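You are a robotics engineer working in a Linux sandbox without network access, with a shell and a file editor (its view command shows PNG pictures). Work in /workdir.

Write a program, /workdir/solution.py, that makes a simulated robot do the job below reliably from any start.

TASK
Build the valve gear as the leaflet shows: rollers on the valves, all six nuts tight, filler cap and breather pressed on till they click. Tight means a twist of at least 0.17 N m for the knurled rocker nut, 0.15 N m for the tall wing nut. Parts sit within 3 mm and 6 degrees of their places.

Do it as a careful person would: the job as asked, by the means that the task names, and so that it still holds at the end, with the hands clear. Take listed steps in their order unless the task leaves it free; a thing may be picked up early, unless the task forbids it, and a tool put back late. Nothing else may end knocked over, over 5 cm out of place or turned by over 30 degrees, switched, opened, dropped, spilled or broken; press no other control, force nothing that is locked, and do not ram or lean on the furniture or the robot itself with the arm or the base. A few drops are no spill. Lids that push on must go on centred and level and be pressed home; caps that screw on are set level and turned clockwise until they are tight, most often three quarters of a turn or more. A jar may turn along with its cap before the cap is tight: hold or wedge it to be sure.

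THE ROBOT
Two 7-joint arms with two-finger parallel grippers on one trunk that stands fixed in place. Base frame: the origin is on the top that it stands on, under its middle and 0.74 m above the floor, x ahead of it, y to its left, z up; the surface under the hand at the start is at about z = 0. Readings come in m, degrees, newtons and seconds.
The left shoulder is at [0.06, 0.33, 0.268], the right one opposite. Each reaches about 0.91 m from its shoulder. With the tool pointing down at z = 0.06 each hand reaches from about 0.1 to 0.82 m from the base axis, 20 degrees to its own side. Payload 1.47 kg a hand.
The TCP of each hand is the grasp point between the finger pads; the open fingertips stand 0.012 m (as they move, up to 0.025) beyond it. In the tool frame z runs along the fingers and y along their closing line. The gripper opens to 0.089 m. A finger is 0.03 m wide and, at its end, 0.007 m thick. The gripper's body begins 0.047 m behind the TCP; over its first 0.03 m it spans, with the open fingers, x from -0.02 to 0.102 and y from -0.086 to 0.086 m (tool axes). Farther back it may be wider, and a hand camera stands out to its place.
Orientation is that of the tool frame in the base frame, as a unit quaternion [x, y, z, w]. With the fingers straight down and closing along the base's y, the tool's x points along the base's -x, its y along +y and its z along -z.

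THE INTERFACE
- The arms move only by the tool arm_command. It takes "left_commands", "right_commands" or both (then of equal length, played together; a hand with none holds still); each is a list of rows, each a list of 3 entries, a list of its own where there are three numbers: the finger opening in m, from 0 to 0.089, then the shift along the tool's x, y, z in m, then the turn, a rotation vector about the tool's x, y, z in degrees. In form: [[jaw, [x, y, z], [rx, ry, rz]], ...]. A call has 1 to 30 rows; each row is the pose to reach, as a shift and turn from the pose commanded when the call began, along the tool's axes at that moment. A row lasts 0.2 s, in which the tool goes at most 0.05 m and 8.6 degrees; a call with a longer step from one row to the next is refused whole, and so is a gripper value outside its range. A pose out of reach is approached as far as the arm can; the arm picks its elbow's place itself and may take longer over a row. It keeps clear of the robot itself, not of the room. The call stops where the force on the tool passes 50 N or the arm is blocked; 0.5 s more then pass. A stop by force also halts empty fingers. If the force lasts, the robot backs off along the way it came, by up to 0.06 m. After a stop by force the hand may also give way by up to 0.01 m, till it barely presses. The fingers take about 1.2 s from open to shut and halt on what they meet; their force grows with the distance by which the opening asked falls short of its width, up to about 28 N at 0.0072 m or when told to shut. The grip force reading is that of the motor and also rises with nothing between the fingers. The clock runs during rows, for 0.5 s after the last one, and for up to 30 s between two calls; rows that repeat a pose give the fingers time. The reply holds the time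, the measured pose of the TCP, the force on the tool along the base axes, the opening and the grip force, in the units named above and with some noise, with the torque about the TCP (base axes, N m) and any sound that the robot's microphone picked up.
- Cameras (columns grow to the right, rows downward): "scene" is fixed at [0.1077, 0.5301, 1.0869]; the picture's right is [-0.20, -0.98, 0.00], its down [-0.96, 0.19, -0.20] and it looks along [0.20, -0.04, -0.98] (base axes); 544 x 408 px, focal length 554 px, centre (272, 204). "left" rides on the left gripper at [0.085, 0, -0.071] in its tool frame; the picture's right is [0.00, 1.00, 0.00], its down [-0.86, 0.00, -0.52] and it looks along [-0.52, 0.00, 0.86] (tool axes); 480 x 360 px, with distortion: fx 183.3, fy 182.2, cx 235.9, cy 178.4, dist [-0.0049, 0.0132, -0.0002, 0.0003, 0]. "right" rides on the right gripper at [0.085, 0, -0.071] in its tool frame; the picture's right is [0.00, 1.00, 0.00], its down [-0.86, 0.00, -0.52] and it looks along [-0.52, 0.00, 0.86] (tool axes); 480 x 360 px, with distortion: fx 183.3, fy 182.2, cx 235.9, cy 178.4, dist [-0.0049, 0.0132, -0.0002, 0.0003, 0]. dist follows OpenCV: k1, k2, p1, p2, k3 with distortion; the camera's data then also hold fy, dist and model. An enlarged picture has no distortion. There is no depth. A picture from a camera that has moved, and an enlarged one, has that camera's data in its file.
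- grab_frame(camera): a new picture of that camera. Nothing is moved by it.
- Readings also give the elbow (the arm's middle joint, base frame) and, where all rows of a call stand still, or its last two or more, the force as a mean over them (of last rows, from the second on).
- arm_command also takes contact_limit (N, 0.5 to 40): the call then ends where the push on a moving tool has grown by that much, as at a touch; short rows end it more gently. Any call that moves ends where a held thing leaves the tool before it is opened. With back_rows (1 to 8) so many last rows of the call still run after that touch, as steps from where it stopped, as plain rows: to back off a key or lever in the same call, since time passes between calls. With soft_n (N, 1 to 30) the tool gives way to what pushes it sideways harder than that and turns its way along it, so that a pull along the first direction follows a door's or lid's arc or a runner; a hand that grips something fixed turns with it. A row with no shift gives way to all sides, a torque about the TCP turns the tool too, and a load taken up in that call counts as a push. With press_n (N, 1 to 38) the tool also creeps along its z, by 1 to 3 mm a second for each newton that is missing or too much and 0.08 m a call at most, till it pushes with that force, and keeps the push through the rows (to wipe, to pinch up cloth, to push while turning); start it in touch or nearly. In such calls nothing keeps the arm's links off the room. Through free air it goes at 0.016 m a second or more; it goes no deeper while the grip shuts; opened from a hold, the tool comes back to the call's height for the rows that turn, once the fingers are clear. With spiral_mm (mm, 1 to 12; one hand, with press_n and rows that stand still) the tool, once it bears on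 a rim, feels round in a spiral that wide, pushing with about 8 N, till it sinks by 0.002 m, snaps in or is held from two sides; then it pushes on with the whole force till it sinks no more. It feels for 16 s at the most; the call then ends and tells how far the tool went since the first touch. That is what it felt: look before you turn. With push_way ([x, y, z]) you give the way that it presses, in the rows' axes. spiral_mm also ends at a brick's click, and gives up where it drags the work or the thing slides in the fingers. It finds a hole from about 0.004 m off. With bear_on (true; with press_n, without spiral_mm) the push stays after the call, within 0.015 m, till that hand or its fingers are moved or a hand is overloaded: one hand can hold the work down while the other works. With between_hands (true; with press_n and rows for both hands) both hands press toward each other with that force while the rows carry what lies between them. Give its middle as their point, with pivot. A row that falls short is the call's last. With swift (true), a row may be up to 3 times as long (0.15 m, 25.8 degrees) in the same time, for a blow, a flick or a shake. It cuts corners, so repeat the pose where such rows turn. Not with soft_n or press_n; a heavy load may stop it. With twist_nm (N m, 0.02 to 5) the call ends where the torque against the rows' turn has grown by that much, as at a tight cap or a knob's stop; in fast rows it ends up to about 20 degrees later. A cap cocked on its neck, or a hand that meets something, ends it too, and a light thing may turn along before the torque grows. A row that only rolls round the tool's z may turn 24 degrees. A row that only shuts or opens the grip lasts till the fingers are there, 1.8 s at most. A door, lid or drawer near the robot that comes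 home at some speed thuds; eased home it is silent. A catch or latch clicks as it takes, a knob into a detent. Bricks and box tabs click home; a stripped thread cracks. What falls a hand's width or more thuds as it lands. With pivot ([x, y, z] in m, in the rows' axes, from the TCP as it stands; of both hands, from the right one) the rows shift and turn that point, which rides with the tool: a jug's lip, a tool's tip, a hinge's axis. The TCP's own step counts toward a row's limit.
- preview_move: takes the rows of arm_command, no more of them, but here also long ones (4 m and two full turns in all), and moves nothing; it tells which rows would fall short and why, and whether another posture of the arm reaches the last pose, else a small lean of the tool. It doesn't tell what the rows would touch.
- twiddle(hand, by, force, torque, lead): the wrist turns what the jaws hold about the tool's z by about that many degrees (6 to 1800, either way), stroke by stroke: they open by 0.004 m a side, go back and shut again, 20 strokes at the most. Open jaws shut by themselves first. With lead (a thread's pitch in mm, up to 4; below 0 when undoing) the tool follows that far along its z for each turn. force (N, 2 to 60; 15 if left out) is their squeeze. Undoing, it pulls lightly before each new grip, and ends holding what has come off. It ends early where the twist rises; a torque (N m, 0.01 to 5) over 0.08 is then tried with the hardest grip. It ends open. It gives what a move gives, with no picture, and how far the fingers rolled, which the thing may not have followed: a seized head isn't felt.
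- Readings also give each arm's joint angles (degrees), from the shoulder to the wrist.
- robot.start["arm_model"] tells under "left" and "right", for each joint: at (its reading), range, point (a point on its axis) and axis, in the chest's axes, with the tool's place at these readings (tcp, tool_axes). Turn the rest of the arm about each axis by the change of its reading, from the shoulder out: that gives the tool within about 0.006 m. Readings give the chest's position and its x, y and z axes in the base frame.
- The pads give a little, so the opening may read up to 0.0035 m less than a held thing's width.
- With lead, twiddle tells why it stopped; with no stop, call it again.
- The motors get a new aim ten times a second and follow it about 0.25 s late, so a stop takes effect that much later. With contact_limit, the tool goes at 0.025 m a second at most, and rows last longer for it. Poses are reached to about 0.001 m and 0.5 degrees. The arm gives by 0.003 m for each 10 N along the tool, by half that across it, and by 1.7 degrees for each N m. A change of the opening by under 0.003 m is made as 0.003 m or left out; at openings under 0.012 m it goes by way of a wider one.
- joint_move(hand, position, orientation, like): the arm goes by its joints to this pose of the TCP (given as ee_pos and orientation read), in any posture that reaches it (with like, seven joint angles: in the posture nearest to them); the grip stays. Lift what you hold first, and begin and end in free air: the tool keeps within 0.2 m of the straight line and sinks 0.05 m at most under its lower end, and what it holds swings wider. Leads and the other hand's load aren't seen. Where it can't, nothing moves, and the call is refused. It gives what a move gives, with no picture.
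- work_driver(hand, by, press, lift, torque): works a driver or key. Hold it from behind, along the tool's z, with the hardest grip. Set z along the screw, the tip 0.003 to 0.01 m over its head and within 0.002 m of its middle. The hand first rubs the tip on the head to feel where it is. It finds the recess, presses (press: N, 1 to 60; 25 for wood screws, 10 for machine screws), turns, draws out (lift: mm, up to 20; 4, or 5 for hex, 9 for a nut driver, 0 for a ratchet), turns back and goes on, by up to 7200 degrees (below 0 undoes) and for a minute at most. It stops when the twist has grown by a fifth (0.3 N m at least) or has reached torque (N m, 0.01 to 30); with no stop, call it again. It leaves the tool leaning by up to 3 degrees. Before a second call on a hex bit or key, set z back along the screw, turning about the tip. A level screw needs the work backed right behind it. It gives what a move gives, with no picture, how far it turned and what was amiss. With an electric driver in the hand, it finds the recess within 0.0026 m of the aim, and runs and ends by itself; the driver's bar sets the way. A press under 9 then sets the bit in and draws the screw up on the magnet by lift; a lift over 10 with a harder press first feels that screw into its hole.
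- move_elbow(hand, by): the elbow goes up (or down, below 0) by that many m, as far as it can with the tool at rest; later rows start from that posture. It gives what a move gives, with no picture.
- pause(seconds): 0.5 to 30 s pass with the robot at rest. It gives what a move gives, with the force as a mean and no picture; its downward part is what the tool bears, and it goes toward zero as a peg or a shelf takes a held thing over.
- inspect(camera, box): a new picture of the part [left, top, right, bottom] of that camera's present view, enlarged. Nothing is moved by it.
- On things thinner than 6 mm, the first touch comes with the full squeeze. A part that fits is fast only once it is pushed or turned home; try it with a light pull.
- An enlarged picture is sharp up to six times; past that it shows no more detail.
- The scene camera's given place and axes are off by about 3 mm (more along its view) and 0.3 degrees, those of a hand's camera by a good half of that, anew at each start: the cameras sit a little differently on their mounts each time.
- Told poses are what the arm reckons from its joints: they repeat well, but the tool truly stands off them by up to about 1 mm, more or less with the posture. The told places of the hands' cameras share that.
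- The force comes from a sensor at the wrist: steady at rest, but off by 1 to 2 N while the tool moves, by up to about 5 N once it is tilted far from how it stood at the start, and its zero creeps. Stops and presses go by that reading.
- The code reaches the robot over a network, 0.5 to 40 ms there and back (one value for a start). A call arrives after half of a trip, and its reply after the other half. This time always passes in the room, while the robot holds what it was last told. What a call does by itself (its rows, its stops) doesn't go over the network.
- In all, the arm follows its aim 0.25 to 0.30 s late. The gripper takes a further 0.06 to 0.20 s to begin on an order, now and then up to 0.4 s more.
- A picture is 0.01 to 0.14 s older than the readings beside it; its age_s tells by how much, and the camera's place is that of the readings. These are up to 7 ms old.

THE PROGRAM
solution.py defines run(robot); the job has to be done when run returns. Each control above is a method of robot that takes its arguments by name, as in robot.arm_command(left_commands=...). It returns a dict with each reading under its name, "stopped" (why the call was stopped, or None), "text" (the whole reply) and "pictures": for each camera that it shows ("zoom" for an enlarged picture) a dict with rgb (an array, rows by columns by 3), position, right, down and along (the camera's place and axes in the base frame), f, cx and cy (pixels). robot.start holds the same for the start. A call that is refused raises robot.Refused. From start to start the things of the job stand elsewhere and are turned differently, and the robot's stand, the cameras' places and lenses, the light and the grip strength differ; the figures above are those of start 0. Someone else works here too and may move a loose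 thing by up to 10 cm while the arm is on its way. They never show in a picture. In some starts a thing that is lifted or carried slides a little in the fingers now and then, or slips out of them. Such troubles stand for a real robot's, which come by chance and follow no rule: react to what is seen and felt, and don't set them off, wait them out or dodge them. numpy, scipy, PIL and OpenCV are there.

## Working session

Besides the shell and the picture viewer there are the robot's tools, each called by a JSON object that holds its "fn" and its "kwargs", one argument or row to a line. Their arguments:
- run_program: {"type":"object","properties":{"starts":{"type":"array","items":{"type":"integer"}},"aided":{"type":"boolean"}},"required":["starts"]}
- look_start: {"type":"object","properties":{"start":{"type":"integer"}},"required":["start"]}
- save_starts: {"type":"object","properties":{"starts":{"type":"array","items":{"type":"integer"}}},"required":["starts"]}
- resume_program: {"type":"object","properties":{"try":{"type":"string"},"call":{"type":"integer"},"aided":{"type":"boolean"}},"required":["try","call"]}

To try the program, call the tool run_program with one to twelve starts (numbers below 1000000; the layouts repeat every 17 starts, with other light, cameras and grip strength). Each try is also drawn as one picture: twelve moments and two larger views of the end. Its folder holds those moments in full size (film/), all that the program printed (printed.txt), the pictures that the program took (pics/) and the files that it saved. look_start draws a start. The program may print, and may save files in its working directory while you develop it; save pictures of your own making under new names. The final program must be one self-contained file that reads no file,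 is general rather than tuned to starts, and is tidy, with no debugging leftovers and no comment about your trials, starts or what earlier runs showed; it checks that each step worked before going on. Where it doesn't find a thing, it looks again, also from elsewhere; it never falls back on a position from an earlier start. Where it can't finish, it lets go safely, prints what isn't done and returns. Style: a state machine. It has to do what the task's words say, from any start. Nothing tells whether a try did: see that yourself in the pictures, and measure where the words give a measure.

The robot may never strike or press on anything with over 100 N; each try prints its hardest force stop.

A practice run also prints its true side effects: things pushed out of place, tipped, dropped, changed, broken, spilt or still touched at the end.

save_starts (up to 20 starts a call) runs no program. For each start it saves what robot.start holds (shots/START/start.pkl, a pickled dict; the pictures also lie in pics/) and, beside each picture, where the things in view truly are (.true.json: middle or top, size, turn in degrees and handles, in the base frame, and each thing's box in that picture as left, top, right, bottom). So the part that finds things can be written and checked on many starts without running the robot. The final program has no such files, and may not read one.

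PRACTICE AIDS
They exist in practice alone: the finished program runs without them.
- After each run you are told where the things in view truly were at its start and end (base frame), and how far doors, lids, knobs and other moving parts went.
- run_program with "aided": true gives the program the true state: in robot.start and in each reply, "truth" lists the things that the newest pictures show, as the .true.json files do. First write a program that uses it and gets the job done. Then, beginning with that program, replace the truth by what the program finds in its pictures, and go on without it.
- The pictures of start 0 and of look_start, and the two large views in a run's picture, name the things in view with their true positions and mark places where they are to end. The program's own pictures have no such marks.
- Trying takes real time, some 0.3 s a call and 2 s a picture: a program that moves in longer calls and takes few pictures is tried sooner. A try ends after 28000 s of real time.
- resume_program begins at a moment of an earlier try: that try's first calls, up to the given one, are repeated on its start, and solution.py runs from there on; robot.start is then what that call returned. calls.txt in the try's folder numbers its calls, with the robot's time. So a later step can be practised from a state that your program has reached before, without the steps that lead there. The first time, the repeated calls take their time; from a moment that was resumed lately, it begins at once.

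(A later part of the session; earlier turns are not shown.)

```bash
cd /workdir && cat dev/src/47_search.py dev/src/50_arm.py
```

```text
# ---------------------------------------------------------------- finding things in pictures

def sweep(picture, patches, places):
    """The likeliest poses, over some places and all headings, of patches: points that should be bright in an image."""
    guesses = []
    for yaw in range(-180, 180, 10):
        scores = 0
        for points, image in patches:
            pixels = picture.project(places[:, None] + carry(turn(Z, yaw), points))
            scores = scores + (sample(image, pixels) * picture.inside(pixels)).mean(1) / len(patches)
        guesses.append((scores.max(), pose(places[scores.argmax()]) @ turn(Z, yaw)))
    return sorted(guesses, key=lambda guess: -guess[0])


def find_station(picture):
    """The station's pose in a wide picture, or None: first by its light and dark plates, then by their edges."""
    pattern = np.array([(x, y, 1) for x in (-0.8, 0, 0.8) for y in (-0.8, -0.3, 0.3, 0.8)])
    patches = [(carry(plate.T, pattern * plate.half), picture.tints[plate.colour])
               for plate in (HEAD.list[2], HOLDER.list[0], TRAY.list[0])]
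    beside = [(x, y, 0) for x in (-0.09, 0.09) for y in np.arange(-0.3, 0.31, 0.1)]
    guesses = sweep(picture, patches + [(beside, picture.tints["green"])], box_of_shifts((240, 560, 0), 10) + (0.36, 0.2, 0))
    shifts, found = box_of_shifts((24, 24, 0), 3), []
    for _, guess in guesses[:3]:
        for T in (guess @ turn(Z, d) for d in (-4, -2, 0, 2, 4)):
            scores = merits([picture], STATION, T, shifts, 3, None)
            found.append((scores.max(), pose(shifts[scores.argmax()]) @ T))
    fit = Fit.of([picture], STATION, max(found, key=lambda f: f[0])[1], stiffness((5, 5, 1, 0.2, 0.2, 2)), None,
                 tolerances=(3, 2, 1.5, 1.5))
    say('station', fit)  #DBG
    return fit.T if fit.edges > 0.3 and fit.tint > 0.6 else None


def centred(shape, turned, centre):
    return pose(centre - carry(turned, shape.centre), turned[:3, :3])


def headings(kind, rest):
    """A way of lying, in steps round the vertical."""
    if kind.is_round and abs(rest[2, 2]) > 0.5:
        return [rest]
    step = min(15.0, np.degrees(5 * MM / kind.shape.reach))
    return [turn(Z, yaw) @ rest for yaw in np.arange(0, 180 if len(kind.twins) > 1 else 360, step)]


def about_centre(shape, T, vector):
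    return nudge(T, np.append(np.zeros(3), np.radians(vector)), carry(T, shape.centre))


def best_shifts(pictures, shape, poses, shifts, blur, others, count):
    """The best few of the poses, each moved by the shift that suits it."""
    found = []
    for T in poses:
        scores = merits(pictures, shape, T, shifts, blur, others)
        found.append((scores.max(), pose(shifts[scores.argmax()]) @ T))
    return [T for _, T in sorted(found, key=lambda f: -f[0])[:count]]


@dataclass
class Fit:
    """A pose of a shape, with how much it explains and the shares of its edges and colour that are there."""
    T: np.ndarray
    merit: float
    edges: float
    tint: float

    @staticmethod
    def at(pictures, shape, T, others):
        edges, length, tint, area = np.sum([(*edges_found(p, shape, T, others), scores[0], area) for p in pictures
                                            for scores, area in [tint_scores(p, shape, T, STAY, others)]], 0)
        return Fit(T, merit(edges, length, tint, area), edges / max(length, 0.04), tint / max(area, 5e-5))

    @staticmethod
    def of(pictures, shape, T, belief, others, **options):
        return Fit.at(pictures, shape, refine(pictures, shape, T, belief, others, **options), others)

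    @property
    def is_good(self):
        return self.edges > 0.4 and self.tint > 0.4

    def __repr__(self): return f'<{show(self.T)} m{self.merit:.0f} e{self.edges:.2f} t{self.tint:.2f}>'  #DBG


def best_of(fits):
    return max(fits, key=lambda fit: fit.merit)


def rough_fit(picture, kind, pixel, reach, bench, others):
    """The best pose of a part that lies flat about where a pixel of one picture points."""
    step, shape, poses = max(2.0, reach / 7), kind.shape, []
    for rest in kind.rests:
        lying = [bench.resting(shape, turned, picture, pixel) for turned in headings(kind, rest)]
        poses += best_shifts([picture], shape, lying, box_of_shifts((reach, reach, 0), step), 0.7 * step, others, 2)
    belief = stiffness((4, 4, 1 + 0.05 * shape.reach / MM, 3, 3, 8))
    return best_of(Fit.of([picture], shape, T, belief, others, tolerances=(2, 1.5, 1, 0.8)) for T in poses)


def full_fit(pictures, kind, centre, bench, others):
    """The best pose of a part near a point, whichever way it lies or leans, from pictures of several sides."""
    shape, fits = kind.shape, []
    for rest in kind.rests:
        poses = [centred(shape, turned, centre) for turned in headings(kind, rest)]
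        poses = best_shifts(pictures, shape, poses, box_of_shifts((7.5, 7.5, 7.5), 2.5), 1.7, others, 3)
        if kind is ROCKERS:
            poses = [poses[0], about_centre(shape, poses[0], 180 * Z)]
        for T in poses:
            leaning = [about_centre(shape, T, spin(Z * way) @ X * lean) for lean in kind.leans for way in range(0, 360, 45)]
            fits += [Fit.of(pictures, shape, start, stiffness((5, 5, 5, 12, 12, 12)), others, tolerances=(2, 1.4, 1, 0.7))
                     for start in [T] + best_shifts(pictures, shape, leaning, box_of_shifts((3, 3, 3), 1.5), 1, others, 2)]
    return polished(pictures, shape, [fit.T for fit in sorted(fits, key=lambda fit: -fit.merit)[:3]], bench, others)


def polished(pictures, shape, poses, bench, others):
    """The best close fit from some poses; lying squarely on the floor is preferred where it explains as much."""
    free = best_of(Fit.of(pictures, shape, T, stiffness((5, 5, 5, 12, 12, 12)), others,
                          tolerances=(1, 0.7, 0.5, 0.5, 0.4)) for T in poses)
    flat = Fit.of(pictures, shape, bench.levelled(shape, free.T), stiffness((2, 2, 0.5, 0.3, 0.3, 3)), others,
                  tolerances=(1, 0.6, 0.4, 0.4))
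    return flat if flat.merit > 0.94 * free.merit else free


def silhouette(picture, solids, grown=0.0):
    """The polygons that some solids cover in a picture."""
    around = np.radians(np.arange(15, 360, 30))
    ring = np.column_stack([np.cos(around), np.sin(around), 0 * around])
    for frame, half, radius in zip(solids.frames, solids.half, solids.radius):
        rim = np.sign(ring) * (half - radius) + (radius + grown) * ring
        points = carry(frame, np.vstack([rim + (half[2] + grown) * Z, rim - (half[2] + grown) * Z]))
        points = points[(points - picture.eye) @ picture.T[:3, 2] > 0.01]
        yield cv2.convexHull(np.clip(picture.project(points), -9000, 9000).astype(np.int32)) if len(points) else None


def unexplained(picture, bench):
    """The pixels that show neither the bench top nor anything known on it."""
    odd = 1 - picture.tints["green"]
    for shape in (RACK, TRAY, HOLDER):
        for solid, polygon in zip(shape.list, silhouette(picture, shape.solids.at(bench.station))):
            if polygon is not None:
                inside = cv2.fillConvexPoly(np.zeros(odd.shape, np.uint8), polygon, 1) > 0
                odd[inside] = np.minimum(1 - picture.tints["green"], 1 - picture.tints[solid.colour])[inside]
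    known = sum((part.shape.solids.at(part.T) for part in bench.parts),
                bench.robot.solids + (LEAFLET.solids + HEAD.solids).at(bench.station) + picture.hand)
    odd = (odd > 0.5).astype(np.uint8)
    for polygon in silhouette(picture, known, 2.5 * MM):
        if polygon is not None:
            cv2.fillConvexPoly(odd, polygon, 0)
    return odd


def blobs(picture, mask, thinnest):
    """The middle pixel and the diagonal (mm) of each blob in a mask that is no thinner than so many millimetres."""
    size = 2 * int(thinnest * MM * picture.f[0] / picture.eye[2] / 2) + 1
    mask = cv2.morphologyEx(mask, cv2.MORPH_OPEN, cv2.getStructuringElement(cv2.MORPH_ELLIPSE, (size, size)))
    for contour in cv2.findContours(mask, cv2.RETR_EXTERNAL, cv2.CHAIN_APPROX_SIMPLE)[0]:
        middle, sides, _ = cv2.minAreaRect(contour)
        if picture.inside(contour[:, 0], 1).all():
            yield np.array(middle), span(sides) / picture.scale(picture.on_level(middle, 0.01)) / MM


def rings_on_plates(picture, bench):
    """Pixels at which a nut's outline shows on or beside the dark plates, where its colour does not stand out."""
    shifts, others = box_of_shifts((24, 24, 0), 1.5), bench.solids()
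    for x, y in itertools.product(np.arange(-0.06, 0.22, 0.045), np.arange(-0.3, 0.32, 0.045)):
        centre = carry(bench.station, (x, y, 0))
        T = pose(centre + min(bench.floor(centre), 0.022) * Z)
        if picture.inside(picture.project(T[:3, 3]), -20):
            scores, length = edge_scores(picture, NUT, T, shifts, 1.0 * MM, None)
            top = carry(T, (0, 0, 0.015)) + shifts[scores.argmax()]
            if length > 0.04 and scores.max() > 0.4 * length and not others.hide(top[None], picture.eye)[0]:
                yield picture.project(top - 0.0075 * Z)


def spot(picture, bench, kinds):
    """Adds to the bench the parts of these kinds that the picture shows and that are not yet known."""
    tried = []

    def attempt(pixel, length, choice):
        if (not choice or any(span(pixel, p) < 3 and k == choice for p, k in tried)
                or not bench.covers(picture.on_level(pixel, 0.01)[None])[0]):
            return False
        tried.append((pixel, choice))
        others = bench.solids()
        fits = {kind: rough_fit(picture, kind, pixel, 6 + min(20.0, abs(length / 2 - kind.shape.reach / MM)), bench, others)
                for kind in choice}
        kind, fit = max(fits.items(), key=lambda item: item[1].merit * item[1].is_good)
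        centre = carry(fit.T, kind.shape.centre)
        taken = [part.centre for part in bench.parts if not part.fitted] + bench.mirages
        new = fit.is_good and all(span(centre[:2], other[:2]) > 0.01 for other in taken)
        say('   spot', picture.name, pixel.round(), round(length), kind.name, fit, new)  #DBG
        if new:
            bench.parts.append(Part(kind, fit.T, fit.edges * fit.tint))
        return new

    small = [k for k in kinds if k.shape.reach < 0.05]
    for kind in (k for k in kinds if k not in small):
        points, normals, colours, _ = kind.shape.skin
        points = points[(normals[:, 2] > 0.9) & (colours == kind.tint)]
        places = carry(bench.station, box_of_shifts((330, 400, 0), 10))
        places = places[bench.covers(places) & picture.inside(picture.project(places))]
        image = cv2.blur(unexplained(picture, bench) * picture.tints[kind.tint], (5, 5))
        if len(places) and image.sum() > 100:
            score, T = sweep(picture, [(points[::len(points) // 50] + 0.005 * Z, image)], places)[0]
            if score > 0.4:
                attempt(picture.project(carry(T, kind.shape.centre)), 2 * kind.shape.reach / MM + 16, [kind])
    for _ in range(3):
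        if not any([attempt(pixel, length, [k for k in small if length > k.shape.reach / MM])
                    for pixel, length in blobs(picture, unexplained(picture, bench), 5) if 16 < length < 140]):
            break
    if NUTS in kinds:
        for pixel in list(rings_on_plates(picture, bench)):
            attempt(pixel, 2 * NUT.reach / MM, [NUTS])


# ---------------------------------------------------------------- the arm's postures

class Trouble(Exception):
    """A step did not work; the state machine decides what to do about it."""


TOOL_SPHERES = np.array([(0, 0, 5, 25), (0, 30, -25, 25), (0, -30, -25, 25), (5, 30, -70, 35), (5, -30, -70, 35),
                         (-35, 0, -105, 30), (85, 0, -75, 25), (0, 0, -130, 45), (0, 0, -190, 42),
                         (0, 0, -250, 45)]) * MM


class Chain:
    """One arm's joints. Postures are rows of seven angles."""

    def __init__(self, start, side):
        model = start["arm_model"][side]
        chest = pose(start["chest position"], np.array(start["chest axes"]).T)
        self.at, (self.low, self.high) = np.array(model["at"]), np.array(model["range"]).T
        self.points, self.axes = carry(chest, model["point"]), unit(np.array(model["axis"]) @ chest[:3, :3].T)
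        self.tool = chest @ pose(model["tcp"], Rotation.from_matrix(np.array(model["tool_axes"]).T).as_matrix())
        self.foot = self.points[0] * (1, 1, 0)

    def frames(self, q):
        """The tool's poses, and a point on each joint's axis and that axis."""
        T, points, axes = np.tile(np.eye(4), (len(q), 1, 1)), [], []
        for point, axis, turned in zip(self.points, self.axes, np.radians(q - self.at).T):
            points.append(T[:, :3, :3] @ point + T[:, :3, 3])
            axes.append(T[:, :3, :3] @ axis)
            K = np.cross(np.eye(3), axis)
            step = np.tile(np.eye(4), (len(q), 1, 1))
            step[:, :3, :3] += np.multiply.outer(np.sin(turned), K) + np.multiply.outer(1 - np.cos(turned), K @ K)
            step[:, :3, 3] = point - step[:, :3, :3] @ point
            T = T @ step
        return T @ self.tool, np.stack(points, 1), np.stack(axes, 1)

    def solve(self, targets, seeds, rounds=30):
        """Postures that reach the targets, found from the seeds by least steps, and which of them do."""
        q = np.clip(seeds, self.low + 1, self.high - 1)
        targets, error = np.broadcast_to(targets, (len(q), 4, 4)), np.ones((len(q), 6))
        for _ in range(rounds):
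            i = np.nonzero(np.abs(error).max(1) > 1e-4)[0]
            if not len(i):
                break
            T, points, axes = self.frames(q[i])
            turned = Rotation.from_matrix(targets[i, :3, :3] @ T[:, :3, :3].transpose(0, 2, 1)).as_rotvec()
            error[i] = np.hstack([targets[i, :3, 3] - T[:, :3, 3], 0.25 * turned])
            J = np.concatenate([np.cross(axes, T[:, None, :3, 3] - points), 0.25 * axes], 2)
            for _ in range(2):
                square = J.transpose(0, 2, 1) @ J + 2e-5 * np.eye(6)
                step = np.degrees(J @ np.linalg.solve(square, error[i, :, None]))[..., 0]
                at_end = ((q[i] >= self.high - 1) & (step > 0)) | ((q[i] <= self.low + 1) & (step < 0))
                J = J * ~at_end[..., None]
            step *= np.minimum(1, 25 / (np.abs(step).max(1, keepdims=True) + 1e-9))
            q[i] = np.clip(q[i] + step, self.low + 1, self.high - 1)
        return q, np.abs(error).max(1) < 5e-4

    def seeds(self, target):
        """Postures to start from: the elbow swung to either side, the wrist plain or flipped."""
        dx, dy, _ = carry(target, (0, 0, -0.25)) - self.foot
        way, heading = self.axes[0, 2], np.degrees(np.arctan2(dy, dx))
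        q = np.array([(way * heading + swing, -25, -swing, 130, roll, bend, 0) for swing in (0, -35, 35, -70, 70)
                      for roll, bend in ((0, 70), (-160, -65), (160, -65))], float)
        T, _, axes = self.frames(q)
        own_x, own_z = T[:, :3, 0], axes[:, 6]
        q[:, 6] = np.degrees(np.arctan2(np.cross(own_x, target[:3, 0])[:, None] @ own_z[..., None],
                                        (own_x @ target[:3, 0])[:, None, None]))[:, 0, 0]
        return q

    def room(self, q):
        """The least gap between the hand or forearm and the arm's own foot, upper arm, the post and the bench."""
        T, points, _ = self.frames(q)
        shoulder, elbow, wrist = points[:, 1], points[:, 3], points[:, 5]
        balls = np.concatenate([TOOL_SPHERES[:, :3] @ T[:, :3, :3].transpose(0, 2, 1) + T[:, None, :3, 3],
                                wrist[:, None], (0.7 * wrist + 0.3 * elbow)[:, None]], 1)
        radii = np.append(TOOL_SPHERES[:, 3], (0.055, 0.05))
        gaps = [(balls[..., 2] - radii)[:, -4:].min(1)]
        foot, post = np.tile(self.foot, (len(q), 1)), np.zeros((len(q), 3))
        for a, b, radius, upto in ((foot, shoulder, 0.052, None), (shoulder, shoulder, 0.08, None),
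                                   (shoulder, elbow, 0.06, -1), (post, post + 0.5 * Z, 0.06, None)):
            line, v = (b - a)[:, None], balls - a[:, None]
            t = np.clip((v * line).sum(2) / ((line ** 2).sum(2) + 1e-9), 0, 1)
            gaps.append((np.linalg.norm(v - t[..., None] * line, axis=2) - radii - radius)[:, :upto].min(1))
        return np.min(gaps, 0)

    def strain(self, q):
        """How awkward each posture is: 0 is easy, above 3 is barely usable."""
        slack = np.minimum(q - self.low, self.high - q)
        return ((np.maximum(0, 1 - slack / 18) ** 2).sum(1) * 1.5 + np.maximum(0, 1 - self.room(q) / 0.035) ** 2 * 2
                + np.maximum(0, 1 - np.abs(q[:, 5]) / 20) + np.maximum(0, 1 - q[:, 3] / 45) ** 2 * 3
                + (q[:, 2] / 120) ** 2 + 0.15 * (q[:, 5] < 0))

    def postures(self, paths, near=None):
        """For each path (a few tool poses), the posture at its first pose from which all are easiest, and its strain."""
        paths = np.array(paths)
        seeds = np.array([self.seeds(path[0]) if near is None else np.vstack([self.seeds(path[0]), near])
                          for path in paths])
        count, q, first, strain = seeds.shape[1], seeds.reshape(-1, 7), None, 0
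        for targets in paths.transpose(1, 0, 2, 3):
            q, reached = self.solve(np.repeat(targets, count, 0), q)
            first = q if first is None else first
            strain = np.maximum(strain, np.where(reached, self.strain(q), np.inf))
        effort = 0 if near is None else np.linalg.norm(first - near, axis=1) / 500
        best = (strain + effort).reshape(-1, count).argmin(1) + count * np.arange(len(paths))
        return first[best], strain[best]
```

```bash
cd /workdir && cat dev/src/55_moves.py dev/src/60_plan.py
```

```text
# ---------------------------------------------------------------- moving and looking

def line(start, end, step=0.04, degrees=7.5):
    """Tool poses from start to end, a row apart, with a gentle start and stop."""
    turned = spin_of(end @ inverse(start))
    count = int(np.ceil(max(span(end[:3, 3], start[:3, 3]) / step, span(turned) / degrees, 1)))
    fractions = np.append(np.arange(count) + 0.5, count) / count if count > 1 else [1.0]
    return [pose(start[:3, 3] + f * (end[:3, 3] - start[:3, 3]), spin(f * turned) @ start[:3, :3]) for f in fractions]


def raised(T, height):
    return shift(z=max(0.0, height - T[2, 3])) @ T


def swung(a, b):
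    """The least rotation that takes direction a to direction b."""
    axis = np.cross(a, b)
    return pose(axes=spin(unit(axis if span(axis) > 1e-9 else np.cross(a, (0.3, 0.5, 0.8))) * angle(a, b)))


class Arm:
    """One arm with its gripper and camera."""

    def __init__(self, robot, side, bench):
        self.robot, self.side, self.bench = robot, side, bench
        self.chain, self.mount = Chain(robot.start, side), pose()
        self.lens = robot.start["pictures"][side]
        self.load = self.hold = self.held_width = None  # the part in the fingers, its pose in the tool frame, its width
        self.read(robot.start)
        self.opening = min(self.width, WIDEST)

    def read(self, reply):
        side = self.side
        self.T = pose(reply[side + "_ee_pos"], Rotation.from_quat(reply[side + "_orientation"]).as_matrix())
        self.q = np.array(reply[side + "_joint angles"])
        self.width, self.force = reply[side + "_width"], np.array(reply[side + "_wrist_force"])
        self.reply = reply
        if self.load:
            self.load.T = self.T @ self.hold
        return reply

    def call(self, control, **arguments):
        try:
            return self.read(getattr(self.robot, control)(**arguments))
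        except self.robot.Refused as refusal:
            raise Trouble(f"{control} was refused: {refusal}") from refusal

    def rows(self, rows, **options):
        """Plays rows of (opening, shift, turn) given in the tool's present axes."""
        reply = self.call("arm_command", **{self.side + "_commands": [
            [float(opening), [float(v) for v in step], [float(v) for v in turned]] for opening, step, turned in rows]},
            **options)
        self.opening = rows[-1][0]
        trace(self, rows, options)  #DBG
        return reply

    def follow(self, poses, opening=None, **options):
        opening = self.opening if opening is None else opening
        while True:
            count = 1
            while count < min(30, len(poses)) and span(spin_of(inverse(self.T) @ poses[count])) < 165:
                count += 1
            steps, poses = [inverse(self.T) @ T for T in poses[:count]], poses[count:]
            reply = self.rows([(opening, step[:3, 3], spin_of(step)) for step in steps], **options)
            if reply["stopped"] or not poses:
                return reply

    def off(self, T):
        """How far the tool is from T, a degree counting as 2 mm."""
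        return max(span(self.T[:3, 3], T[:3, 3]), 2 * MM * span(spin_of(inverse(self.T) @ T)))

    def arrive(self, T):
        if self.reply["stopped"] or self.off(T) > 0.02:
            raise Trouble(f"the arm fell short by {self.off(T):.3f} m: {self.reply['stopped']}")

    def go(self, T, opening=None, step=0.04):
        self.follow(line(self.T, T, step) + [T], opening)
        self.arrive(T)

    def settle(self, T, within=0.35 * MM):
        """Goes to a pose close by and corrects what is left."""
        for _ in range(4):
            if self.off(T) < within:
                break
            self.go(T, step=0.02)

    def feel(self, T, limit, step=0.002, opening=None):
        """Goes slowly towards T and tells whether a touch stopped it."""
        return bool(self.follow(line(self.T, T, step, 2), opening, contact_limit=limit)["stopped"])

    def reaches(self, T):
        """Whether the robot itself finds a posture for T that keeps clear of its own body."""
        step = inverse(self.T) @ T
        text = self.robot.preview_move(**{self.side + "_commands": [[0.04, step[:3, 3].tolist(), spin_of(step).tolist()]]})["text"]
        if "short by" in text: say('  preview', show(T), text[:400].replace('\n', ' | '))  #DBG
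        return "short by" not in text or ("another posture" in text and "no clear" not in text)

    def jaw(self, opening):
        return self.rows([(opening, (0, 0, 0), (0, 0, 0))] * 2)

    def body(self, opening=None):
        """The gripper and its load in the tool frame."""
        solids = gripper(round(max(self.width, opening or 0) / MM))
        return solids + self.load.shape.solids.at(self.hold) if self.load else solids

    def is_clear(self, poses, body, obstacles):
        """Whether the hand keeps off all things on this way; at its two ends it may be as close as it is there."""
        ends = [(T[:3, 3], obstacles.gap(body.at(T))) for T in (poses[0], poses[-1])]
        return all(obstacles.gap(body.at(T)) >= min([0.015] + [gap - MM + 0.1 * span(T[:3, 3], at) for at, gap in ends])
                   for T in poses[1:-1])

    def strain_along(self, poses):
        """The worst strain on the way if the joints follow these poses by least steps, and the last posture."""
        way = [self.q]
        for T in poses:
            q, reached = self.chain.solve(T, way[-1][None], 6)
            if not reached[0]:
                return np.inf, self.q
            way.append(q[0])
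        return self.chain.strain(np.array(way[1:])).max(), way[-1]

    def travel(self, T, then=(), opening=None):
        """Goes through free air to T, in a posture from which the poses in then can be reached as well."""
        body, obstacles = self.body(opening), self.bench.obstacles(self.load)
        strain = self.chain.postures([[T, *then]], self.q)[1][0]
        if strain > HARD:
            raise Trouble("no posture reaches there")
        allowed, start = max(strain, self.chain.strain(self.q[None])[0]) + 0.5, self.T
        for height in (0, 0.1, 0.16, 0.22):
            corners = [start, raised(start, height), raised(T, height), T]
            legs = [(a, b) for a, b in zip(corners, corners[1:]) if not np.allclose(a, b)]
            way = [start] + [step for a, b in legs for step in line(a, b)]
            if len(way) < 26 and self.is_clear([start] + [s for a, b in legs for s in line(a, b, 0.015)], body, obstacles):
                worst, q = self.strain_along(way + [s for a, b in zip((T, *then), then) for s in line(a, b)])
                if worst <= allowed and self.chain.strain(q[None])[0] <= strain + 0.5:
                    self.follow(way[1:] + [T], opening)
                    return self.arrive(T)
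        self.swing(T, then, opening, body, obstacles)

    def swing(self, T, then, opening, body, obstacles):
        """Travels by the joints, well above the work, where straight moves would wind the arm up."""
        best = None
        for height, back in itertools.product((0.2, 0.27, 0.36), (0.0, 0.06)):
            begin, end = (raised(P @ shift(z=-back * (P[2, 3] < height)), height) for P in (self.T, T))
            rise, first = self.strain_along(line(self.T, begin))
            (last,), (strain,) = self.chain.postures([[end, T, *then]], first)
            way = list(self.chain.frames(np.linspace(first, last, 30))[0])
            if max(rise, strain) < np.inf and self.is_clear(line(self.T, begin) + way + line(end, T), body, obstacles):
                if best is None or max(rise, strain) < best[0] - 0.5:
                    best = max(rise, strain), begin, end, last
                if best[0] < 1.5:
                    break
        if best is None:
            raise Trouble("no clear way leads there")
        _, begin, end, last = best
        if self.off(begin) > 0.01:
            self.follow(line(self.T, begin))
        say('  swing', show(self.T), np.round(self.q), '->', show(end), np.round(last), round(best[0], 1))  #DBG
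        self.call("joint_move", hand=self.side, position=end[:3, 3].tolist(), like=last.tolist(),
                  orientation=Rotation.from_matrix(end[:3, :3]).as_quat().tolist())
        trace(self, last, 'joint_move')  #DBG
        self.arrive(end)
        self.go(T, opening)

    def picture(self, points=None, margin=0.0):
        """A picture from where the camera is, enlarged to hold the points with a margin round them."""
        if points is None:
            reply = self.robot.grab_frame(camera=self.side)
        else:
            whole = Picture(self.lens)
            whole.T = self.T @ CAMERA
            pixels = np.clip(whole.project(points), 0, whole.size)
            half = (pixels.max(0) - pixels.min(0)) / 2 + margin * whole.scale(np.mean(points, 0))
            half = np.array([4, 3]) * int(np.clip(np.ceil(max(half / (4, 3))), 10, whole.size[1] // 6))
            middle = np.clip(np.round((pixels.max(0) + pixels.min(0)) / 2), half, whole.size - half)
            box = [int(v) for v in (*(middle - half), *(middle + half))]
            reply = self.robot.inspect(camera=self.side, box=box)
        data = reply["pictures"][self.side if points is None else "zoom"]
        picture = Picture(data, self.mount, gripper(round(self.width / MM)).at(self.T))
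        note_picture(self, picture, reply)  #DBG
        return picture

    def look(self, points, distance, margin, unlike=(), yaw=None, opening=None, at=None):
        """Takes the camera to where it sees the points from above, but unlike earlier pictures, and takes one."""
        middle, solids = points.mean(0), self.bench.solids(at)
        sights = [-Z] + [spin(Z * a) @ spin(Y * lean) @ -Z for lean in (18, 36) for a in range(0, 360, 45)]
        views = []
        for sight in sights:
            eye = middle - distance * sight
            cost = abs(angle(sight, -Z) - 18 * isinstance(at, Part)) / 50 + 4 * solids.hide(points, eye).mean() + sum(
                2.5 * max(0.0, 1 - angle(sight, middle - p.eye) / 33) for p in unlike)
            for heading in (yaw_of(self.T) if yaw is None else yaw) + np.arange(0, 360, 45):
                R = swung(-Z, sight) @ tool_down(heading, 12)
                T = pose(eye - carry(R, CAMERA[:3, 3])) @ R
                turned = span(spin_of(T @ inverse(self.T))) if yaw is None else 2 * abs(wrap(heading - yaw))
                views.append((cost + turned / 200 + angle(T[:3, 2], -Z) / 100, T))
        views = sorted(views, key=lambda view: view[0])[:70]
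        strains = self.chain.postures([[T] for _, T in views], self.q)[1]
        body, obstacles, tries = self.body(opening), self.bench.obstacles(self.load), 0
        for i in np.argsort([cost + 0.7 * strain for (cost, _), strain in zip(views, strains)]):
            if strains[i] < 2.5 and tries < 4 and obstacles.gap(body.at(views[i][1])) > 0.018:
                try:
                    self.travel(views[i][1], opening=opening)
                    return self.picture(points, margin)
                except Trouble as trouble:
                    say('view failed', trouble)  #DBG
                    tries += 1
        raise Trouble("the camera cannot be brought there")


HARD = 4.0


# ---------------------------------------------------------------- choosing how to take a part and put it down

PITCHES = sorted({sign * p for p in (0, 10, 20, 35, 45, 55, 70, 90, 110, 125, 145, 160, 180) for sign in (1, -1)})
STEEPEST = 58
BACK_OFF = 0.045


@dataclass(eq=False)
class Grasp:
    """The tool's pose in a part's frame. It is square if the part's axis is the tool's."""
    G: np.ndarray
    width: float
    pitch: float
    is_square: bool
    cost: float


@lru_cache(maxsize=None)
def grasps(kind):
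    found = []
    for grip in kind.grips:
        spots = [(0, depth, 0.4 * k) for k, depth in enumerate(grip.depths)]
        spots += [(side * aside, 4, cost) for aside, cost in ((7, 1.0), (10.5, 1.8)) for side in (-1, 1)]
        for heading, pitch, (aside, depth, cost) in itertools.product(grip.headings, PITCHES, spots):
            G = (pose(np.array(grip.middle) * MM) @ tool_down(heading, pitch)
                 @ shift(aside * MM, 0, depth * MM - fingertip(grip.width * MM)))
            found.append(Grasp(G, grip.width * MM, pitch, pitch == aside == 0, grip.cost + cost))
    return found


def lean_of(tool):
    return 180 - tilt_of(tool)


def likenesses(kind, T, step=15):
    """All poses in which a part stands as it does at T."""
    turns = [turn(Z, a) for a in range(0, 360, step)] if kind.is_round else [UPRIGHT]
    return [T @ twin @ turned for twin in (UPRIGHT, *kind.twins) for turned in turns]


def tidied(kind, T):
    """The same pose with the part's z as high as its twins allow and, if it is round, its y level."""
    T = max((centred(kind.shape, T @ twin, carry(T, kind.shape.centre)) for twin in (UPRIGHT, *kind.twins)),
            key=lambda twin: round(twin[2, 2], 3))
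    return T @ turn(Z, np.degrees(np.arctan2(-T[2, 1], -T[2, 0]))) if kind.is_round and abs(T[2, 2]) < 0.999 else T


def nearest_likeness(kind, target, T):
    """The pose, of those in which a part stands as at target, to which it turns least from T."""
    twins = [centred(kind.shape, target @ twin, carry(target, kind.shape.centre)) for twin in (UPRIGHT, *kind.twins)]
    if kind.is_round:
        twins = [pose(twin[:3, 3], swung(T[:3, 2], twin[:3, 2])[:3, :3] @ T[:3, :3]) for twin in twins]
    return min(twins, key=lambda twin: span(spin_of(twin @ inverse(T))))


@dataclass
class Stance:
    """A pose of the tool at a part, the opening with which the fingers come or go, and how awkward it all is."""
    T: np.ndarray
    opening: float
    cost: float
    grasp: Grasp = None


def stance(tool, width, way_out, obstacles, clearances):
    """The stance at a tool pose with the widest clearance (mm a side) that leaves the way out free, or None."""
    for k, clearance in enumerate(clearances):
        opening = min(round(width / MM + 2 * clearance), 88)
        body = gripper(opening, round(width / MM))
        gap = obstacles.gap(body.at(tool), 0.005)
        if gap > MM and all(obstacles.gap(body.at(pose(way_out * d) @ tool), 0.005) > MM for d in (0.008, 0.02, 0.04)):
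            return Stance(tool, opening * MM, 0.3 * k + max(0.0, 1 - gap / 0.003))
    return None


def easiest(arm, stances, path_of):
    """The stances that the arm can take along a path of poses, the least awkward first."""
    if not stances:
        return []
    postures, strains = arm.chain.postures([path_of(s) for s in stances], arm.q)
    for s, posture, strain in zip(stances, postures, strains):
        s.cost += 0.7 * strain + span(posture, arm.q) / 400
    return sorted((s for s, strain in zip(stances, strains) if strain < HARD), key=lambda s: s.cost)


def seat_path(kind, tool):
    """The poses that fitting takes the tool through: over the work, down, and round if it has to screw."""
    return [shift(z=0.07) @ tool, tool] + [tool @ turn(Z, a) for a in (60, 120, 180) if kind.torque]


def at_seat(arm, kind, seat, G, width, obstacles):
    """The best stance for fitting a part that is held at G (the tool's pose in the part's frame), or None."""
    tools = [shift(z=kind.fall) @ centred(kind.shape, T, carry(seat, kind.shape.centre)) @ G for T in likenesses(kind, seat)]
    stances = [stance(tool, width, Z, obstacles, (4, 2)) for tool in tools if lean_of(tool) < kind.slant + 4]
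    return next(iter(easiest(arm, [s for s in stances if s], lambda s: seat_path(kind, s.T))), None)


def free_spots(bench, part, near):
    """A few places on the bare bench, near a point, with room round them for a part and the hand."""
    spots = carry(bench.station, box_of_shifts((200, 280, 0), 20)) * (1, 1, 0)
    solids = bench.solids(part)
    room = np.min([solids.distance(spots + height * Z) for height in (0.003, 0.06)], 0) - part.shape.reach
    reach = np.linalg.norm(spots - bench.feet[0], axis=1)
    cost = np.linalg.norm(spots - near, axis=1) + 6 * np.maximum(0, 0.06 - room) + 4 * np.maximum(0, 0.24 - reach)
    chosen = []
    for i in np.argsort(cost):
        if len(chosen) < 3 and room[i] > 0.012 and all(span(spots[i], spot) > 0.06 for spot in chosen):
            chosen.append(spots[i])
    return chosen


def at_rest(arm, part, G, width, rests, spots, obstacles):
    """The best stance for laying a part that is held at G on one of the spots, in one of these ways, or None."""
    shape, stances = part.shape, []
    for rest, spot in itertools.product(rests, spots):
        ways = [rest @ twin for twin in likenesses(part.kind, UPRIGHT)]
        turned = min(ways, key=lambda way: lean_of(way @ G))
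        if lean_of(turned @ G) < STEEPEST:
            for yaw in range(0, 360, 30):
                T = arm.bench.levelled(shape, centred(shape, turn(Z, yaw) @ turned, spot))
                stances.append(stance(shift(z=MM) @ T @ G, width, Z, obstacles, (6,)))
    return next(iter(easiest(arm, [s for s in stances if s], lambda s: [shift(z=0.06) @ s.T, s.T])), None)


def at_part(arm, part, choice, obstacles):
    """Yields stances for taking a part by one of some grasps, roughly the best first."""
    def cost(grasp):
        return (grasp.cost + lean_of(part.T @ grasp.G) / 50 + min(abs(grasp.pitch), 180 - abs(grasp.pitch)) / 80
                + sum(2.5 * max(0.3, 1 - span(spin_of(part.T @ grasp.G @ inverse(T))) / 35) - 0.75 for T in part.failed_grasps))

    choice, batch = sorted((g for g in choice if (part.T[2] @ g.G[:, 2]) < -np.cos(np.radians(STEEPEST))), key=cost), []
    for grasp in choice:
        tool = part.T @ grasp.G
        found = stance(tool, grasp.width, -tool[:3, 2], obstacles, (6, 3.5, 2))
        if found:
            found.grasp, found.cost = grasp, found.cost + cost(grasp)
            batch.append(found)
        if len(batch) == 48 or grasp is choice[-1]:
            yield from easiest(arm, batch, lambda s: [s.T @ shift(z=-BACK_OFF), s.T])
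            batch = []


def plan_fitting(arm, part, seat, obstacles):
    """A stance from which the part can be taken straight to its seat, or None."""
    choice = [g for g in grasps(part.kind) if (abs(g.pitch) <= part.kind.slant if part.kind.slant else g.is_square)]
    for found in itertools.islice(at_part(arm, part, choice, obstacles), 24):
        if at_seat(arm, part.kind, seat, found.grasp.G, found.grasp.width, obstacles) and arm.reaches(found.T):
            return found
    return None


def plan_moving(arm, part, obstacles):
    """A stance from which the part can be laid on a free spot, upright or at least a quarter turn nearer to that."""
    kind, spots = part.kind, free_spots(arm.bench, part, part.centre)
    for rests in ([UPRIGHT], [ON_SIDE, OTHER_SIDE] if tilt_of(part.T) > 110 else []):
        choice = [g for g in grasps(kind)
                  if any(lean_of(rest @ g.G) < STEEPEST or rest is not UPRIGHT and kind.is_round for rest in rests)]
        for found in itertools.islice(at_part(arm, part, choice, obstacles), 150):
            if at_rest(arm, part, found.grasp.G, found.grasp.width, rests, spots[:1], obstacles) and arm.reaches(found.T):
                return found
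    return None


def lies_on(upper, lower):
    """Whether lifting the lower part would lift the upper one."""
    cloud = carry(upper.T, upper.shape.cloud)
    return any(lower.shape.solids.at(shift(z=z) @ lower.T).distance(cloud).min() < -2 * MM for z in (0.006, 0.014, 0.03))
```

```bash
cd /workdir && cat dev/src/70_job.py; cat dev/build.py
```

```text
# ---------------------------------------------------------------- the job

class State(Enum):
    GET_READY = auto()
    SEARCH = auto()
    CHOOSE = auto()
    MEASURE = auto()
    PLAN = auto()
    PICK = auto()
    LAY_DOWN = auto()
    FIT = auto()
    FASTEN = auto()
    CHECK = auto()
    RECOVER = auto()
    FINISH = auto()


def corners(shape, T):
    low, high = shape.cloud.min(0), shape.cloud.max(0)
    return carry(T, list(itertools.product(*zip(low, high))))


class Job:
    """The state machine: each state is a method that does its step, checks it and names the next state."""

    def __init__(self, robot):
        self.bench = Bench([Chain(robot.start, side).foot for side in ("left", "right")])
        self.arm, self.idle_arm = Arm(robot, "left", self.bench), Arm(robot, "right", self.bench)
        self.steps = [(kind, seat) for kind in LEAFLET_ORDER for seat in kind.seats]
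        self.part = self.stance = self.lost_at = None
        self.to_seat, self.surveys, self.setbacks = True, [], 0

    @property
    def kind(self):
        return self.steps[0][0]

    @property
    def seat(self):
        return self.bench.station @ self.steps[0][1]

    def run(self):
        state = State.GET_READY
        while state:
            say(f"{self.arm.reply['t']:.0f} cpu{_time.process_time():.0f} {state.name} {len(self.steps)} {self.part.kind.name if self.part else ''}")  #DBG
            checkpoint(self, state)  #DBG
            try:
                state = getattr(self, state.name.lower())()
            except Trouble as trouble:
                say('TROUBLE', state.name, trouble)  #DBG
                self.setbacks += 1
                state = None if state is State.FINISH else State.RECOVER if self.setbacks < 14 else State.FINISH
        for kind, seat in self.steps:
            print(f"Not done: {kind.name} at y = {seat[1, 3]:+.3f} m on the head.")

    # -- finding the station and the parts

    def get_ready(self):
        arm, bench = self.arm, self.bench
        self.idle_arm.travel(shift(0.25, -0.6, 0.36) @ tool_down(150))
        for x, y in ((0.36, 0.3), (0.36, 0.05), (0.36, 0.52), (0.44, 0.2)):
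            arm.travel(shift(x, y, 0.42) @ tool_down(180, 20))
            wide = arm.picture()
            bench.station = find_station(wide)
            if bench.station is not None:
                break
        else:
            raise Trouble("the head is not in sight")
        bench.parts = [Part(kind, bench.station @ home) for kind in LEAFLET_ORDER for home in kind.homes]
        spot(wide, bench, [COVERS, GASKETS])
        views = []
        for yaw in (180, 90, 0, 270):
            views.append(arm.look(corners(HEAD, bench.station), 0.27, 0.0, views[-1:], yaw, at=HEAD))
        bench.station, arm.mount = calibrate(views, bench.station)
        say('calibrated', show(bench.station), (arm.mount[:3, 3] / MM).round(1))  #DBG
        for part, home in zip(bench.parts, (home for kind in LEAFLET_ORDER for home in kind.homes)):
            part.T = bench.station @ home
        return State.SEARCH

    def search(self):
        """Looks the bench over, each time from other places; after the first time, only till nothing is missing."""
        arm, bench, earlier = self.arm, self.bench, list(self.surveys)
        grid = carry(bench.station, box_of_shifts((320, 400, 0), 20) + 0.012 * Z)
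        grid = grid[bench.covers(grid) & (grid[:, 0] > -0.02) & (HEAD.solids.at(bench.station).distance(grid) > 0)]
        close = np.linalg.norm(grid[:, None] - grid, axis=2) < 0.13
        urge = np.ones(len(grid))
        if self.lost_at is not None:
            urge += 20 * np.exp(-0.5 * (np.linalg.norm(grid - self.lost_at, axis=1) / 0.07) ** 2)
        bench.mirages = bench.mirages if self.setbacks % 3 != 2 else []
        while (close @ urge).max() > 2.5 and (not earlier or bench.missing()):
            i = np.argmax((close @ urge) * (1 - 0.5 * np.linalg.norm(grid - arm.T[:3, 3], axis=1)))
            targets = grid[close[i] & (urge > 0)]
            urge[close[i]] = np.maximum(0, urge[close[i]] - 0.35)
            try:
                picture = arm.look(np.vstack([targets, grid[i]]), 0.33, 0.06, earlier[-12:], opening=0.03)
            except Trouble:
                urge[close[i]] = 0
                continue
            self.surveys.append(picture)
            spot(picture, bench, [k for k in LEAFLET_ORDER if k in bench.missing()
                                  or not earlier and k.shape.reach < 0.05 and not k.homes])
            seen = np.ones(len(grid), bool)
            for offset in (0.03 * X, -0.03 * X, 0.03 * Y, -0.03 * Y):
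                seen &= picture.inside(picture.project(grid + offset)) & ~picture.hand.hide(grid + offset, picture.eye)
            fixed = bench.solids(*bench.loose())
            urge[seen & ~fixed.hide(grid + 0.015 * Z, picture.eye)] = 0
        self.lost_at = None
        say('known:', *(f'{p.kind.name[-5:]} {(p.centre / MM).round().astype(int).tolist()} {p.clarity:.2f};' for p in bench.loose()))  #DBG
        if bench.missing() and not earlier:
            return State.SEARCH
        if not bench.loose(self.kind):
            raise Trouble(f"no {self.kind.name} is in sight")
        return State.CHOOSE

    def choose(self):
        if not self.steps:
            return State.FINISH
        parts = self.bench.loose(self.kind)
        if not parts:
            return State.SEARCH
        self.part = min(parts, key=lambda part: part.setbacks - part.measured - part.clarity)
        self.to_seat = True
        return State.MEASURE

    def measure(self):
        """Finds the exact pose of the chosen part, and of the parts beside it."""
        for part in [self.part] + self.bench.neighbours(self.part, 0.03):
            if not part.measured and (part is self.part or not part.kind.homes):
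                self.examine(part)
            if self.part not in self.bench.parts:
                return State.CHOOSE
        return State.PLAN

    def examine(self, part):
        """Fits a part to close pictures from several sides; if it is not there, it is struck off."""
        arm, bench, kind, shape = self.arm, self.bench, part.kind, part.shape
        others, pictures = bench.solids(part), []

        def look():
            pictures.append(arm.look(corners(shape, part.T), 0.17 + 1.2 * shape.reach, 0.015, pictures, at=part, opening=0.04))

        look()
        look()
        if kind.homes and tilt_of(part.T) < 20:
            fit = Fit.of(pictures, shape, part.T, stiffness((1, 1, 0.7, 2, 2, 10)), others)
        else:
            fit = full_fit(pictures, kind, part.centre, bench, others)
        say('  examined', kind.name, [p.name for p in pictures], fit, 'from', show(part.T))  #DBG
        if fit.edges > kind.plain and fit.tint > 0.4:
            part.T, part.measured = tidied(kind, fit.T), True
            if 2 < tilt_of(part.T):
                look()
                fit = polished(pictures, shape, [part.T], bench, others)
                part.T = tidied(kind, fit.T)
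                say('  third view', pictures[-1].name, fit)  #DBG
            return
        bench.parts.remove(part)
        self.lost_at = part.centre
        known = len(bench.parts)
        spot(pictures[0], bench, [k for k in LEAFLET_ORDER if k is not kind and k.shape.reach < 0.05 and not k.homes])
        if len(bench.parts) == known:
            bench.mirages.append(part.centre)

    # -- taking a part

    def plan(self):
        """Chooses a grasp: straight to the seat if one serves, else by way of a free spot, else a neighbour first."""
        arm, bench, part = self.arm, self.bench, self.part
        beside = [other for other in bench.neighbours(part, 0.03) if other.measured]
        on_top = [other for other in beside if lies_on(other, part)]
        if not on_top:
            obstacles = bench.obstacles(part)
            self.stance = plan_fitting(arm, part, self.seat, obstacles) if self.to_seat else None
            if not self.stance:
                self.to_seat, self.stance = False, plan_moving(arm, part, obstacles)
            if self.stance:
                say('  plan', 'seat' if self.to_seat else 'move', show(self.stance.T), 'pitch', self.stance.grasp.pitch, 'open', self.stance.opening, round(self.stance.cost, 1))  #DBG
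                return State.PICK
        part.setbacks += 1
        if not beside or part.setbacks > 3:
            raise Trouble(f"no grasp reaches the {part.kind.name}")
        self.part, self.to_seat = (on_top or beside)[0], False
        return State.MEASURE

    def pick(self):
        arm, bench, part, grasp = self.arm, self.bench, self.part, self.stance.grasp
        part.failed_grasps.append(self.stance.T)
        arm.travel(self.stance.T @ shift(z=-BACK_OFF), [self.stance.T], self.stance.opening)
        picture, others = arm.picture(corners(part.shape, part.T), 0.015), bench.solids(part)
        start = slide([picture], part.shape, part.T, box_of_shifts((2, 2, 0), 1), 0.8, others)
        fit = Fit.of([picture], part.shape, start, stiffness((1.5, 1.5, 0.4, 0.5, 0.5, 1.5)), others, prior=part.T)
        say('  pre-grasp', picture.name, fit, ((fit.T[:3, 3] - part.T[:3, 3]) / MM).round(1))  #DBG
        part.measured = False
        if fit.edges < part.kind.plain - 0.1:
            part.failed_grasps.pop()
            raise Trouble(f"the {part.kind.name} is no longer where it was")
        part.T = fit.T
        tool = part.T @ grasp.G
        arm.go(tool @ shift(z=-0.025))
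        arm.settle(tool @ shift(z=-0.025))
        arm.feel(tool, 5, 0.003)
        if arm.off(tool) > 0.003:
            raise Trouble(f"the fingers were stopped {arm.off(tool):.3f} m short of the {part.kind.name}")
        arm.settle(tool, 0.5 * MM)
        arm.jaw(0.0)
        say('  gripped', arm.width, arm.force, ((arm.T[:3, 3] - tool[:3, 3]) / MM).round(1))  #DBG
        if not grasp.width - 0.0045 < arm.width < grasp.width + 0.003:
            raise Trouble(f"the fingers did not close on the {part.kind.name}")
        hold = inverse(arm.T) @ part.T
        hold[1, 3] = inverse(grasp.G)[1, 3]
        arm.load, arm.hold, arm.held_width = part, hold, arm.width
        part.failed_grasps.pop()
        if arm.feel(shift(z=0.03) @ arm.T, 12, 0.004):
            raise Trouble(f"the {part.kind.name} did not come up")
        arm.go(shift(z=0.025) @ arm.T)
        self.measure_hold()
        return State.FIT if self.to_seat else State.LAY_DOWN

    def measure_hold(self, margin=0.015):
        """Finds how the part sits in the fingers, which it may have slid in; gives the picture."""
        arm, part = self.arm, self.arm.load
        shape, others = part.shape, self.bench.solids(part)
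        if abs(arm.width - arm.held_width) > 0.004:
            raise Trouble(f"the {part.kind.name} has slipped")
        picture = arm.picture(corners(shape, part.T), margin)
        fit = Fit.of([picture], shape, part.T, stiffness((0.8, 0.3, 0.5, 0.5, 0.6, 1.0), arm.T), others)
        poses = [about_centre(shape, part.T, arm.T[:3, 1] * a) for a in (0, -6, 6, -14, 14, -25, 25, -40, 40)]
        poses = best_shifts([picture], shape, poses, box_of_shifts((12, 0, 12), 1.5, arm.T), 1.2, others, 2)
        slid = best_of(Fit.of([picture], shape, T, stiffness((4, 0.4, 4, 1, 8, 2), arm.T), others) for T in poses)
        say('  hold', picture.name, *(f'{f} {((inverse(arm.T) @ f.T - arm.hold)[:3, 3] / MM).round(1)} {spin_of(inverse(arm.T) @ f.T @ inverse(arm.hold)).round(1)}' for f in (fit, slid)))  #DBG
        fit = slid if slid.merit > 1.15 * fit.merit + 8 else fit
        if fit.edges < part.kind.plain - 0.2:
            raise Trouble(f"the {part.kind.name} does not show in the fingers")
        arm.hold, part.T = inverse(arm.T) @ fit.T, fit.T
        return picture

    def let_go(self, opening, rise=0.05):
        self.arm.load = None
        self.arm.jaw(opening)
        self.arm.go(shift(z=rise) @ self.arm.T, step=0.015)

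    def lay_down(self):
        """Lays the part on a free spot, upright if the hold allows."""
        arm, part = self.arm, self.arm.load
        spots, obstacles = free_spots(self.bench, part, part.centre), self.bench.obstacles(part)
        for rests in ([UPRIGHT], [ON_SIDE, OTHER_SIDE], [OVERTURNED]):
            found = at_rest(arm, part, inverse(arm.hold), arm.width, rests, spots, obstacles)
            if found:
                break
        else:
            raise Trouble(f"there is no place to lay the {part.kind.name}")
        arm.travel(shift(z=0.04) @ found.T, [found.T])
        arm.go(shift(z=0.01) @ found.T)
        arm.feel(shift(z=-0.004) @ found.T, 3, 0.001)
        say('  laid', show(part.T), arm.force)  #DBG
        part.failed_grasps = []
        self.let_go(found.opening)
        self.setbacks += 0.5
        return State.CHOOSE

    # -- fitting a part

    def fit(self):
        """Lines the part up over its seat by sight and lowers it until it bears."""
        arm, bench, part, kind = self.arm, self.bench, self.part, self.kind
        self.stance = at_seat(arm, kind, self.seat, inverse(arm.hold), arm.width, bench.obstacles(part))
        if not self.stance:
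            return State.LAY_DOWN
        path = seat_path(kind, self.stance.T)
        arm.travel(path[0], path[1:])
        seat = self.seat
        for attempt in range(4):
            seat = self.line_up(seat)
            target = shift(z=kind.fall or -0.002) @ seat @ inverse(arm.hold)
            arm.feel(target, 4)
            height = part.T[2, 3] - seat[2, 3]
            say(f'  lowered {attempt} to {height / MM:.1f}', arm.force, arm.reply['left_torque'], arm.reply['stopped'])  #DBG
            wanted = kind.entry - 0.002 if kind.fastening else kind.fall + 0.002
            if height > wanted and attempt and not kind.fall:
                arm.rows([(0.0, (0, 0, 0), (0, 0, 0))] * 2, press_n=8, spiral_mm=3, push_way=(-arm.T[2, :3]).tolist())
                height = part.T[2, 3] - seat[2, 3]
                say(f'  spiral to {height / MM:.1f}', arm.reply['text'][-200:])  #DBG
            if height < wanted:
                return State.FASTEN
            arm.go(shift(z=kind.entry + 0.006 - height) @ arm.T, step=0.01)
        raise Trouble(f"the {kind.name} does not go home")

    def line_up(self, seat):
        """Brings the part just above its seat, measuring both in one picture; gives the seat as seen from there."""
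        arm, bench, part, kind = self.arm, self.bench, self.part, self.kind
        over = shift(z=kind.entry + 0.005)
        for _ in range(4):
            seat = nearest_likeness(kind, seat, part.T)
            tool = over @ seat @ inverse(arm.hold)
            arm.go(pose((*tool[:2, 3], max(tool[2, 3], arm.T[2, 3])), tool[:3, :3]), step=0.02)
            if arm.off(tool) > 0.003 and arm.feel(tool, 4, 0.004):
                arm.go(shift(z=0.01) @ arm.T)
            arm.settle(tool)
            picture = self.measure_hold(0.04)
            head = Fit.of([picture], HEAD, bench.station, stiffness((0.7, 0.7, 0.3, 0.1, 0.1, 0.15)), bench.solids(HEAD))
            seat = nearest_likeness(kind, head.T @ self.steps[0][1], part.T)
            error = np.abs(corners(part.shape, over @ seat) - corners(part.shape, part.T))[:, :2].max()
            say('  head', head, ((head.T - bench.station)[:3, 3] / MM).round(1), f'error {error / MM:.1f}')  #DBG
            if error < 0.002:
                arm.settle(over @ seat @ inverse(arm.hold), 0.25 * MM)
                return seat
        raise Trouble(f"the {kind.name} cannot be lined up")

    def fasten(self):
        if self.kind.fastening:
            getattr(self, self.kind.fastening)()
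        self.let_go(max(self.stance.opening, self.arm.opening), 0.06)
        return State.CHECK

    def twiddle(self):
        arm = self.arm
        arm.load = None
        for _ in range(6):
            reply = arm.call("twiddle", hand=arm.side, by=1800, lead=1.25, torque=self.kind.torque + 0.05)
            arm.opening = arm.width
            say('  twiddle', show(arm.T), reply.get('fingers rolled'), reply['stopped'])  #DBG
            if reply["stopped"]:
                break
        self.part.T = pose(self.seat[:3, 3], self.part.T[:3, :3])
        self.part.T[2, 3] = (arm.T @ arm.hold)[2, 3]

    def strokes(self):
        arm, part = self.arm, self.part
        for stroke in range(24):
            start = arm.T
            reply = arm.rows([(0.0, (0, 0, 0.0005 * k / 9), (0, 0, 19.9 * k)) for k in range(1, 10)], twist_nm=0.1)
            say('  stroke', show(arm.T), f'{(part.T[2, 3] - self.seat[2, 3]) / MM:.1f}', arm.force, reply['left_torque'], reply['stopped'])  #DBG
            if reply["stopped"]:
                for _ in range(6):
                    reply = arm.rows([(0.0, (0, 0, 0), (0, 0, 1.0 * k)) for k in range(1, 5)] + [(0.0, (0, 0, 0), (0, 0, 4))] * 2)
                    say('   nip', show(arm.T), reply['left_torque'], reply['stopped'])  #DBG
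                    if abs(reply['left_torque'][2]) > 0.2:
                        break
                arm.load = None
                return
            arm.load = None
            arm.jaw(0.02)
            arm.rows([(0.02, (0, 0, -0.02), (0, 0, 0))] + [(0.02, (0, 0, -0.02), (0, 0, -19.9 * k)) for k in range(1, 10)])
            arm.go(start @ shift(z=0.0005))
            arm.settle(start @ shift(z=0.0005))
            arm.jaw(0.0)
            arm.load = part

    def press(self):
        arm = self.arm
        for force in (15, 25, 35):
            reply = arm.rows([(0.0, (0, 0, 0), (0, 0, 0))] * 6, press_n=force)
            say('  press', force, f'{(self.part.T[2, 3] - self.seat[2, 3]) / MM:.1f}', arm.force, reply['text'][-160:].replace('\n', ' | '), list(reply))  #DBG
            if "click" in reply["text"]:
                break

    def check(self):
        """Looks whether the part, now let go, sits in its place."""
        arm, part, kind = self.arm, self.part, self.kind
        seat = nearest_likeness(kind, self.seat, part.T)
        picture, others = arm.picture(corners(part.shape, seat), 0.02), self.bench.solids(part)
        fit = Fit.of([picture], part.shape, seat, stiffness((1, 1, 2, 2, 2, 4)), others)
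        say('  check', picture.name, fit, ((fit.T - seat)[:3, 3] / MM).round(1), spin_of(fit.T @ inverse(seat)).round(1))  #DBG
        part.T, part.fitted = seat, True
        self.steps.pop(0)
        self.setbacks = 0
        return State.CHOOSE

    # -- when a step has failed

    def recover(self):
        arm, bench, part = self.arm, self.bench, self.arm.load
        if bench.station is None:
            return State.GET_READY
        if part and abs(arm.width - arm.held_width) < 0.004:
            part.setbacks += 1
            arm.go(shift(z=0.04) @ arm.T, step=0.01)
            return State.FIT if self.to_seat and part.setbacks % 3 else State.LAY_DOWN
        if part:
            arm.load, self.lost_at = None, part.centre * (1, 1, 0)
            bench.parts.remove(part)
        elif self.part:
            self.part.setbacks += 0.5
        if arm.T[2, 3] < 0.16:
            arm.jaw(max(arm.opening, self.stance.opening if self.stance else 0))
            arm.go(arm.T @ shift(z=-0.04), step=0.015)
        return State.CHOOSE

    def finish(self):
        arm = self.arm
        arm.go(raised(arm.T, 0.25))
        return None


def run(robot):
    Job(robot).run()
import glob,sys,re
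def source(debug=True,upto='99'):
    out=''
    for f in sorted(glob.glob('/workdir/dev/src/[0-9]*.py')):
        if f.split('/')[-1][:2]<=upto: out+=open(f).read()
    if not debug: out=''.join(l for l in out.splitlines(True) if '#DBG' not in l)
    return out
if __name__=='__main__':
    a=sys.argv[1:]
    if a and a[0]=='final': open('/workdir/solution.py','w').write(source(False))
    elif a and a[0]=='lib': open('/workdir/dev/lib.py','w').write(source())
    elif a: open('/workdir/solution.py','w').write(source()+'\n\n'+open(a[0]).read())
    else: open('/workdir/solution.py','w').write(source())
```

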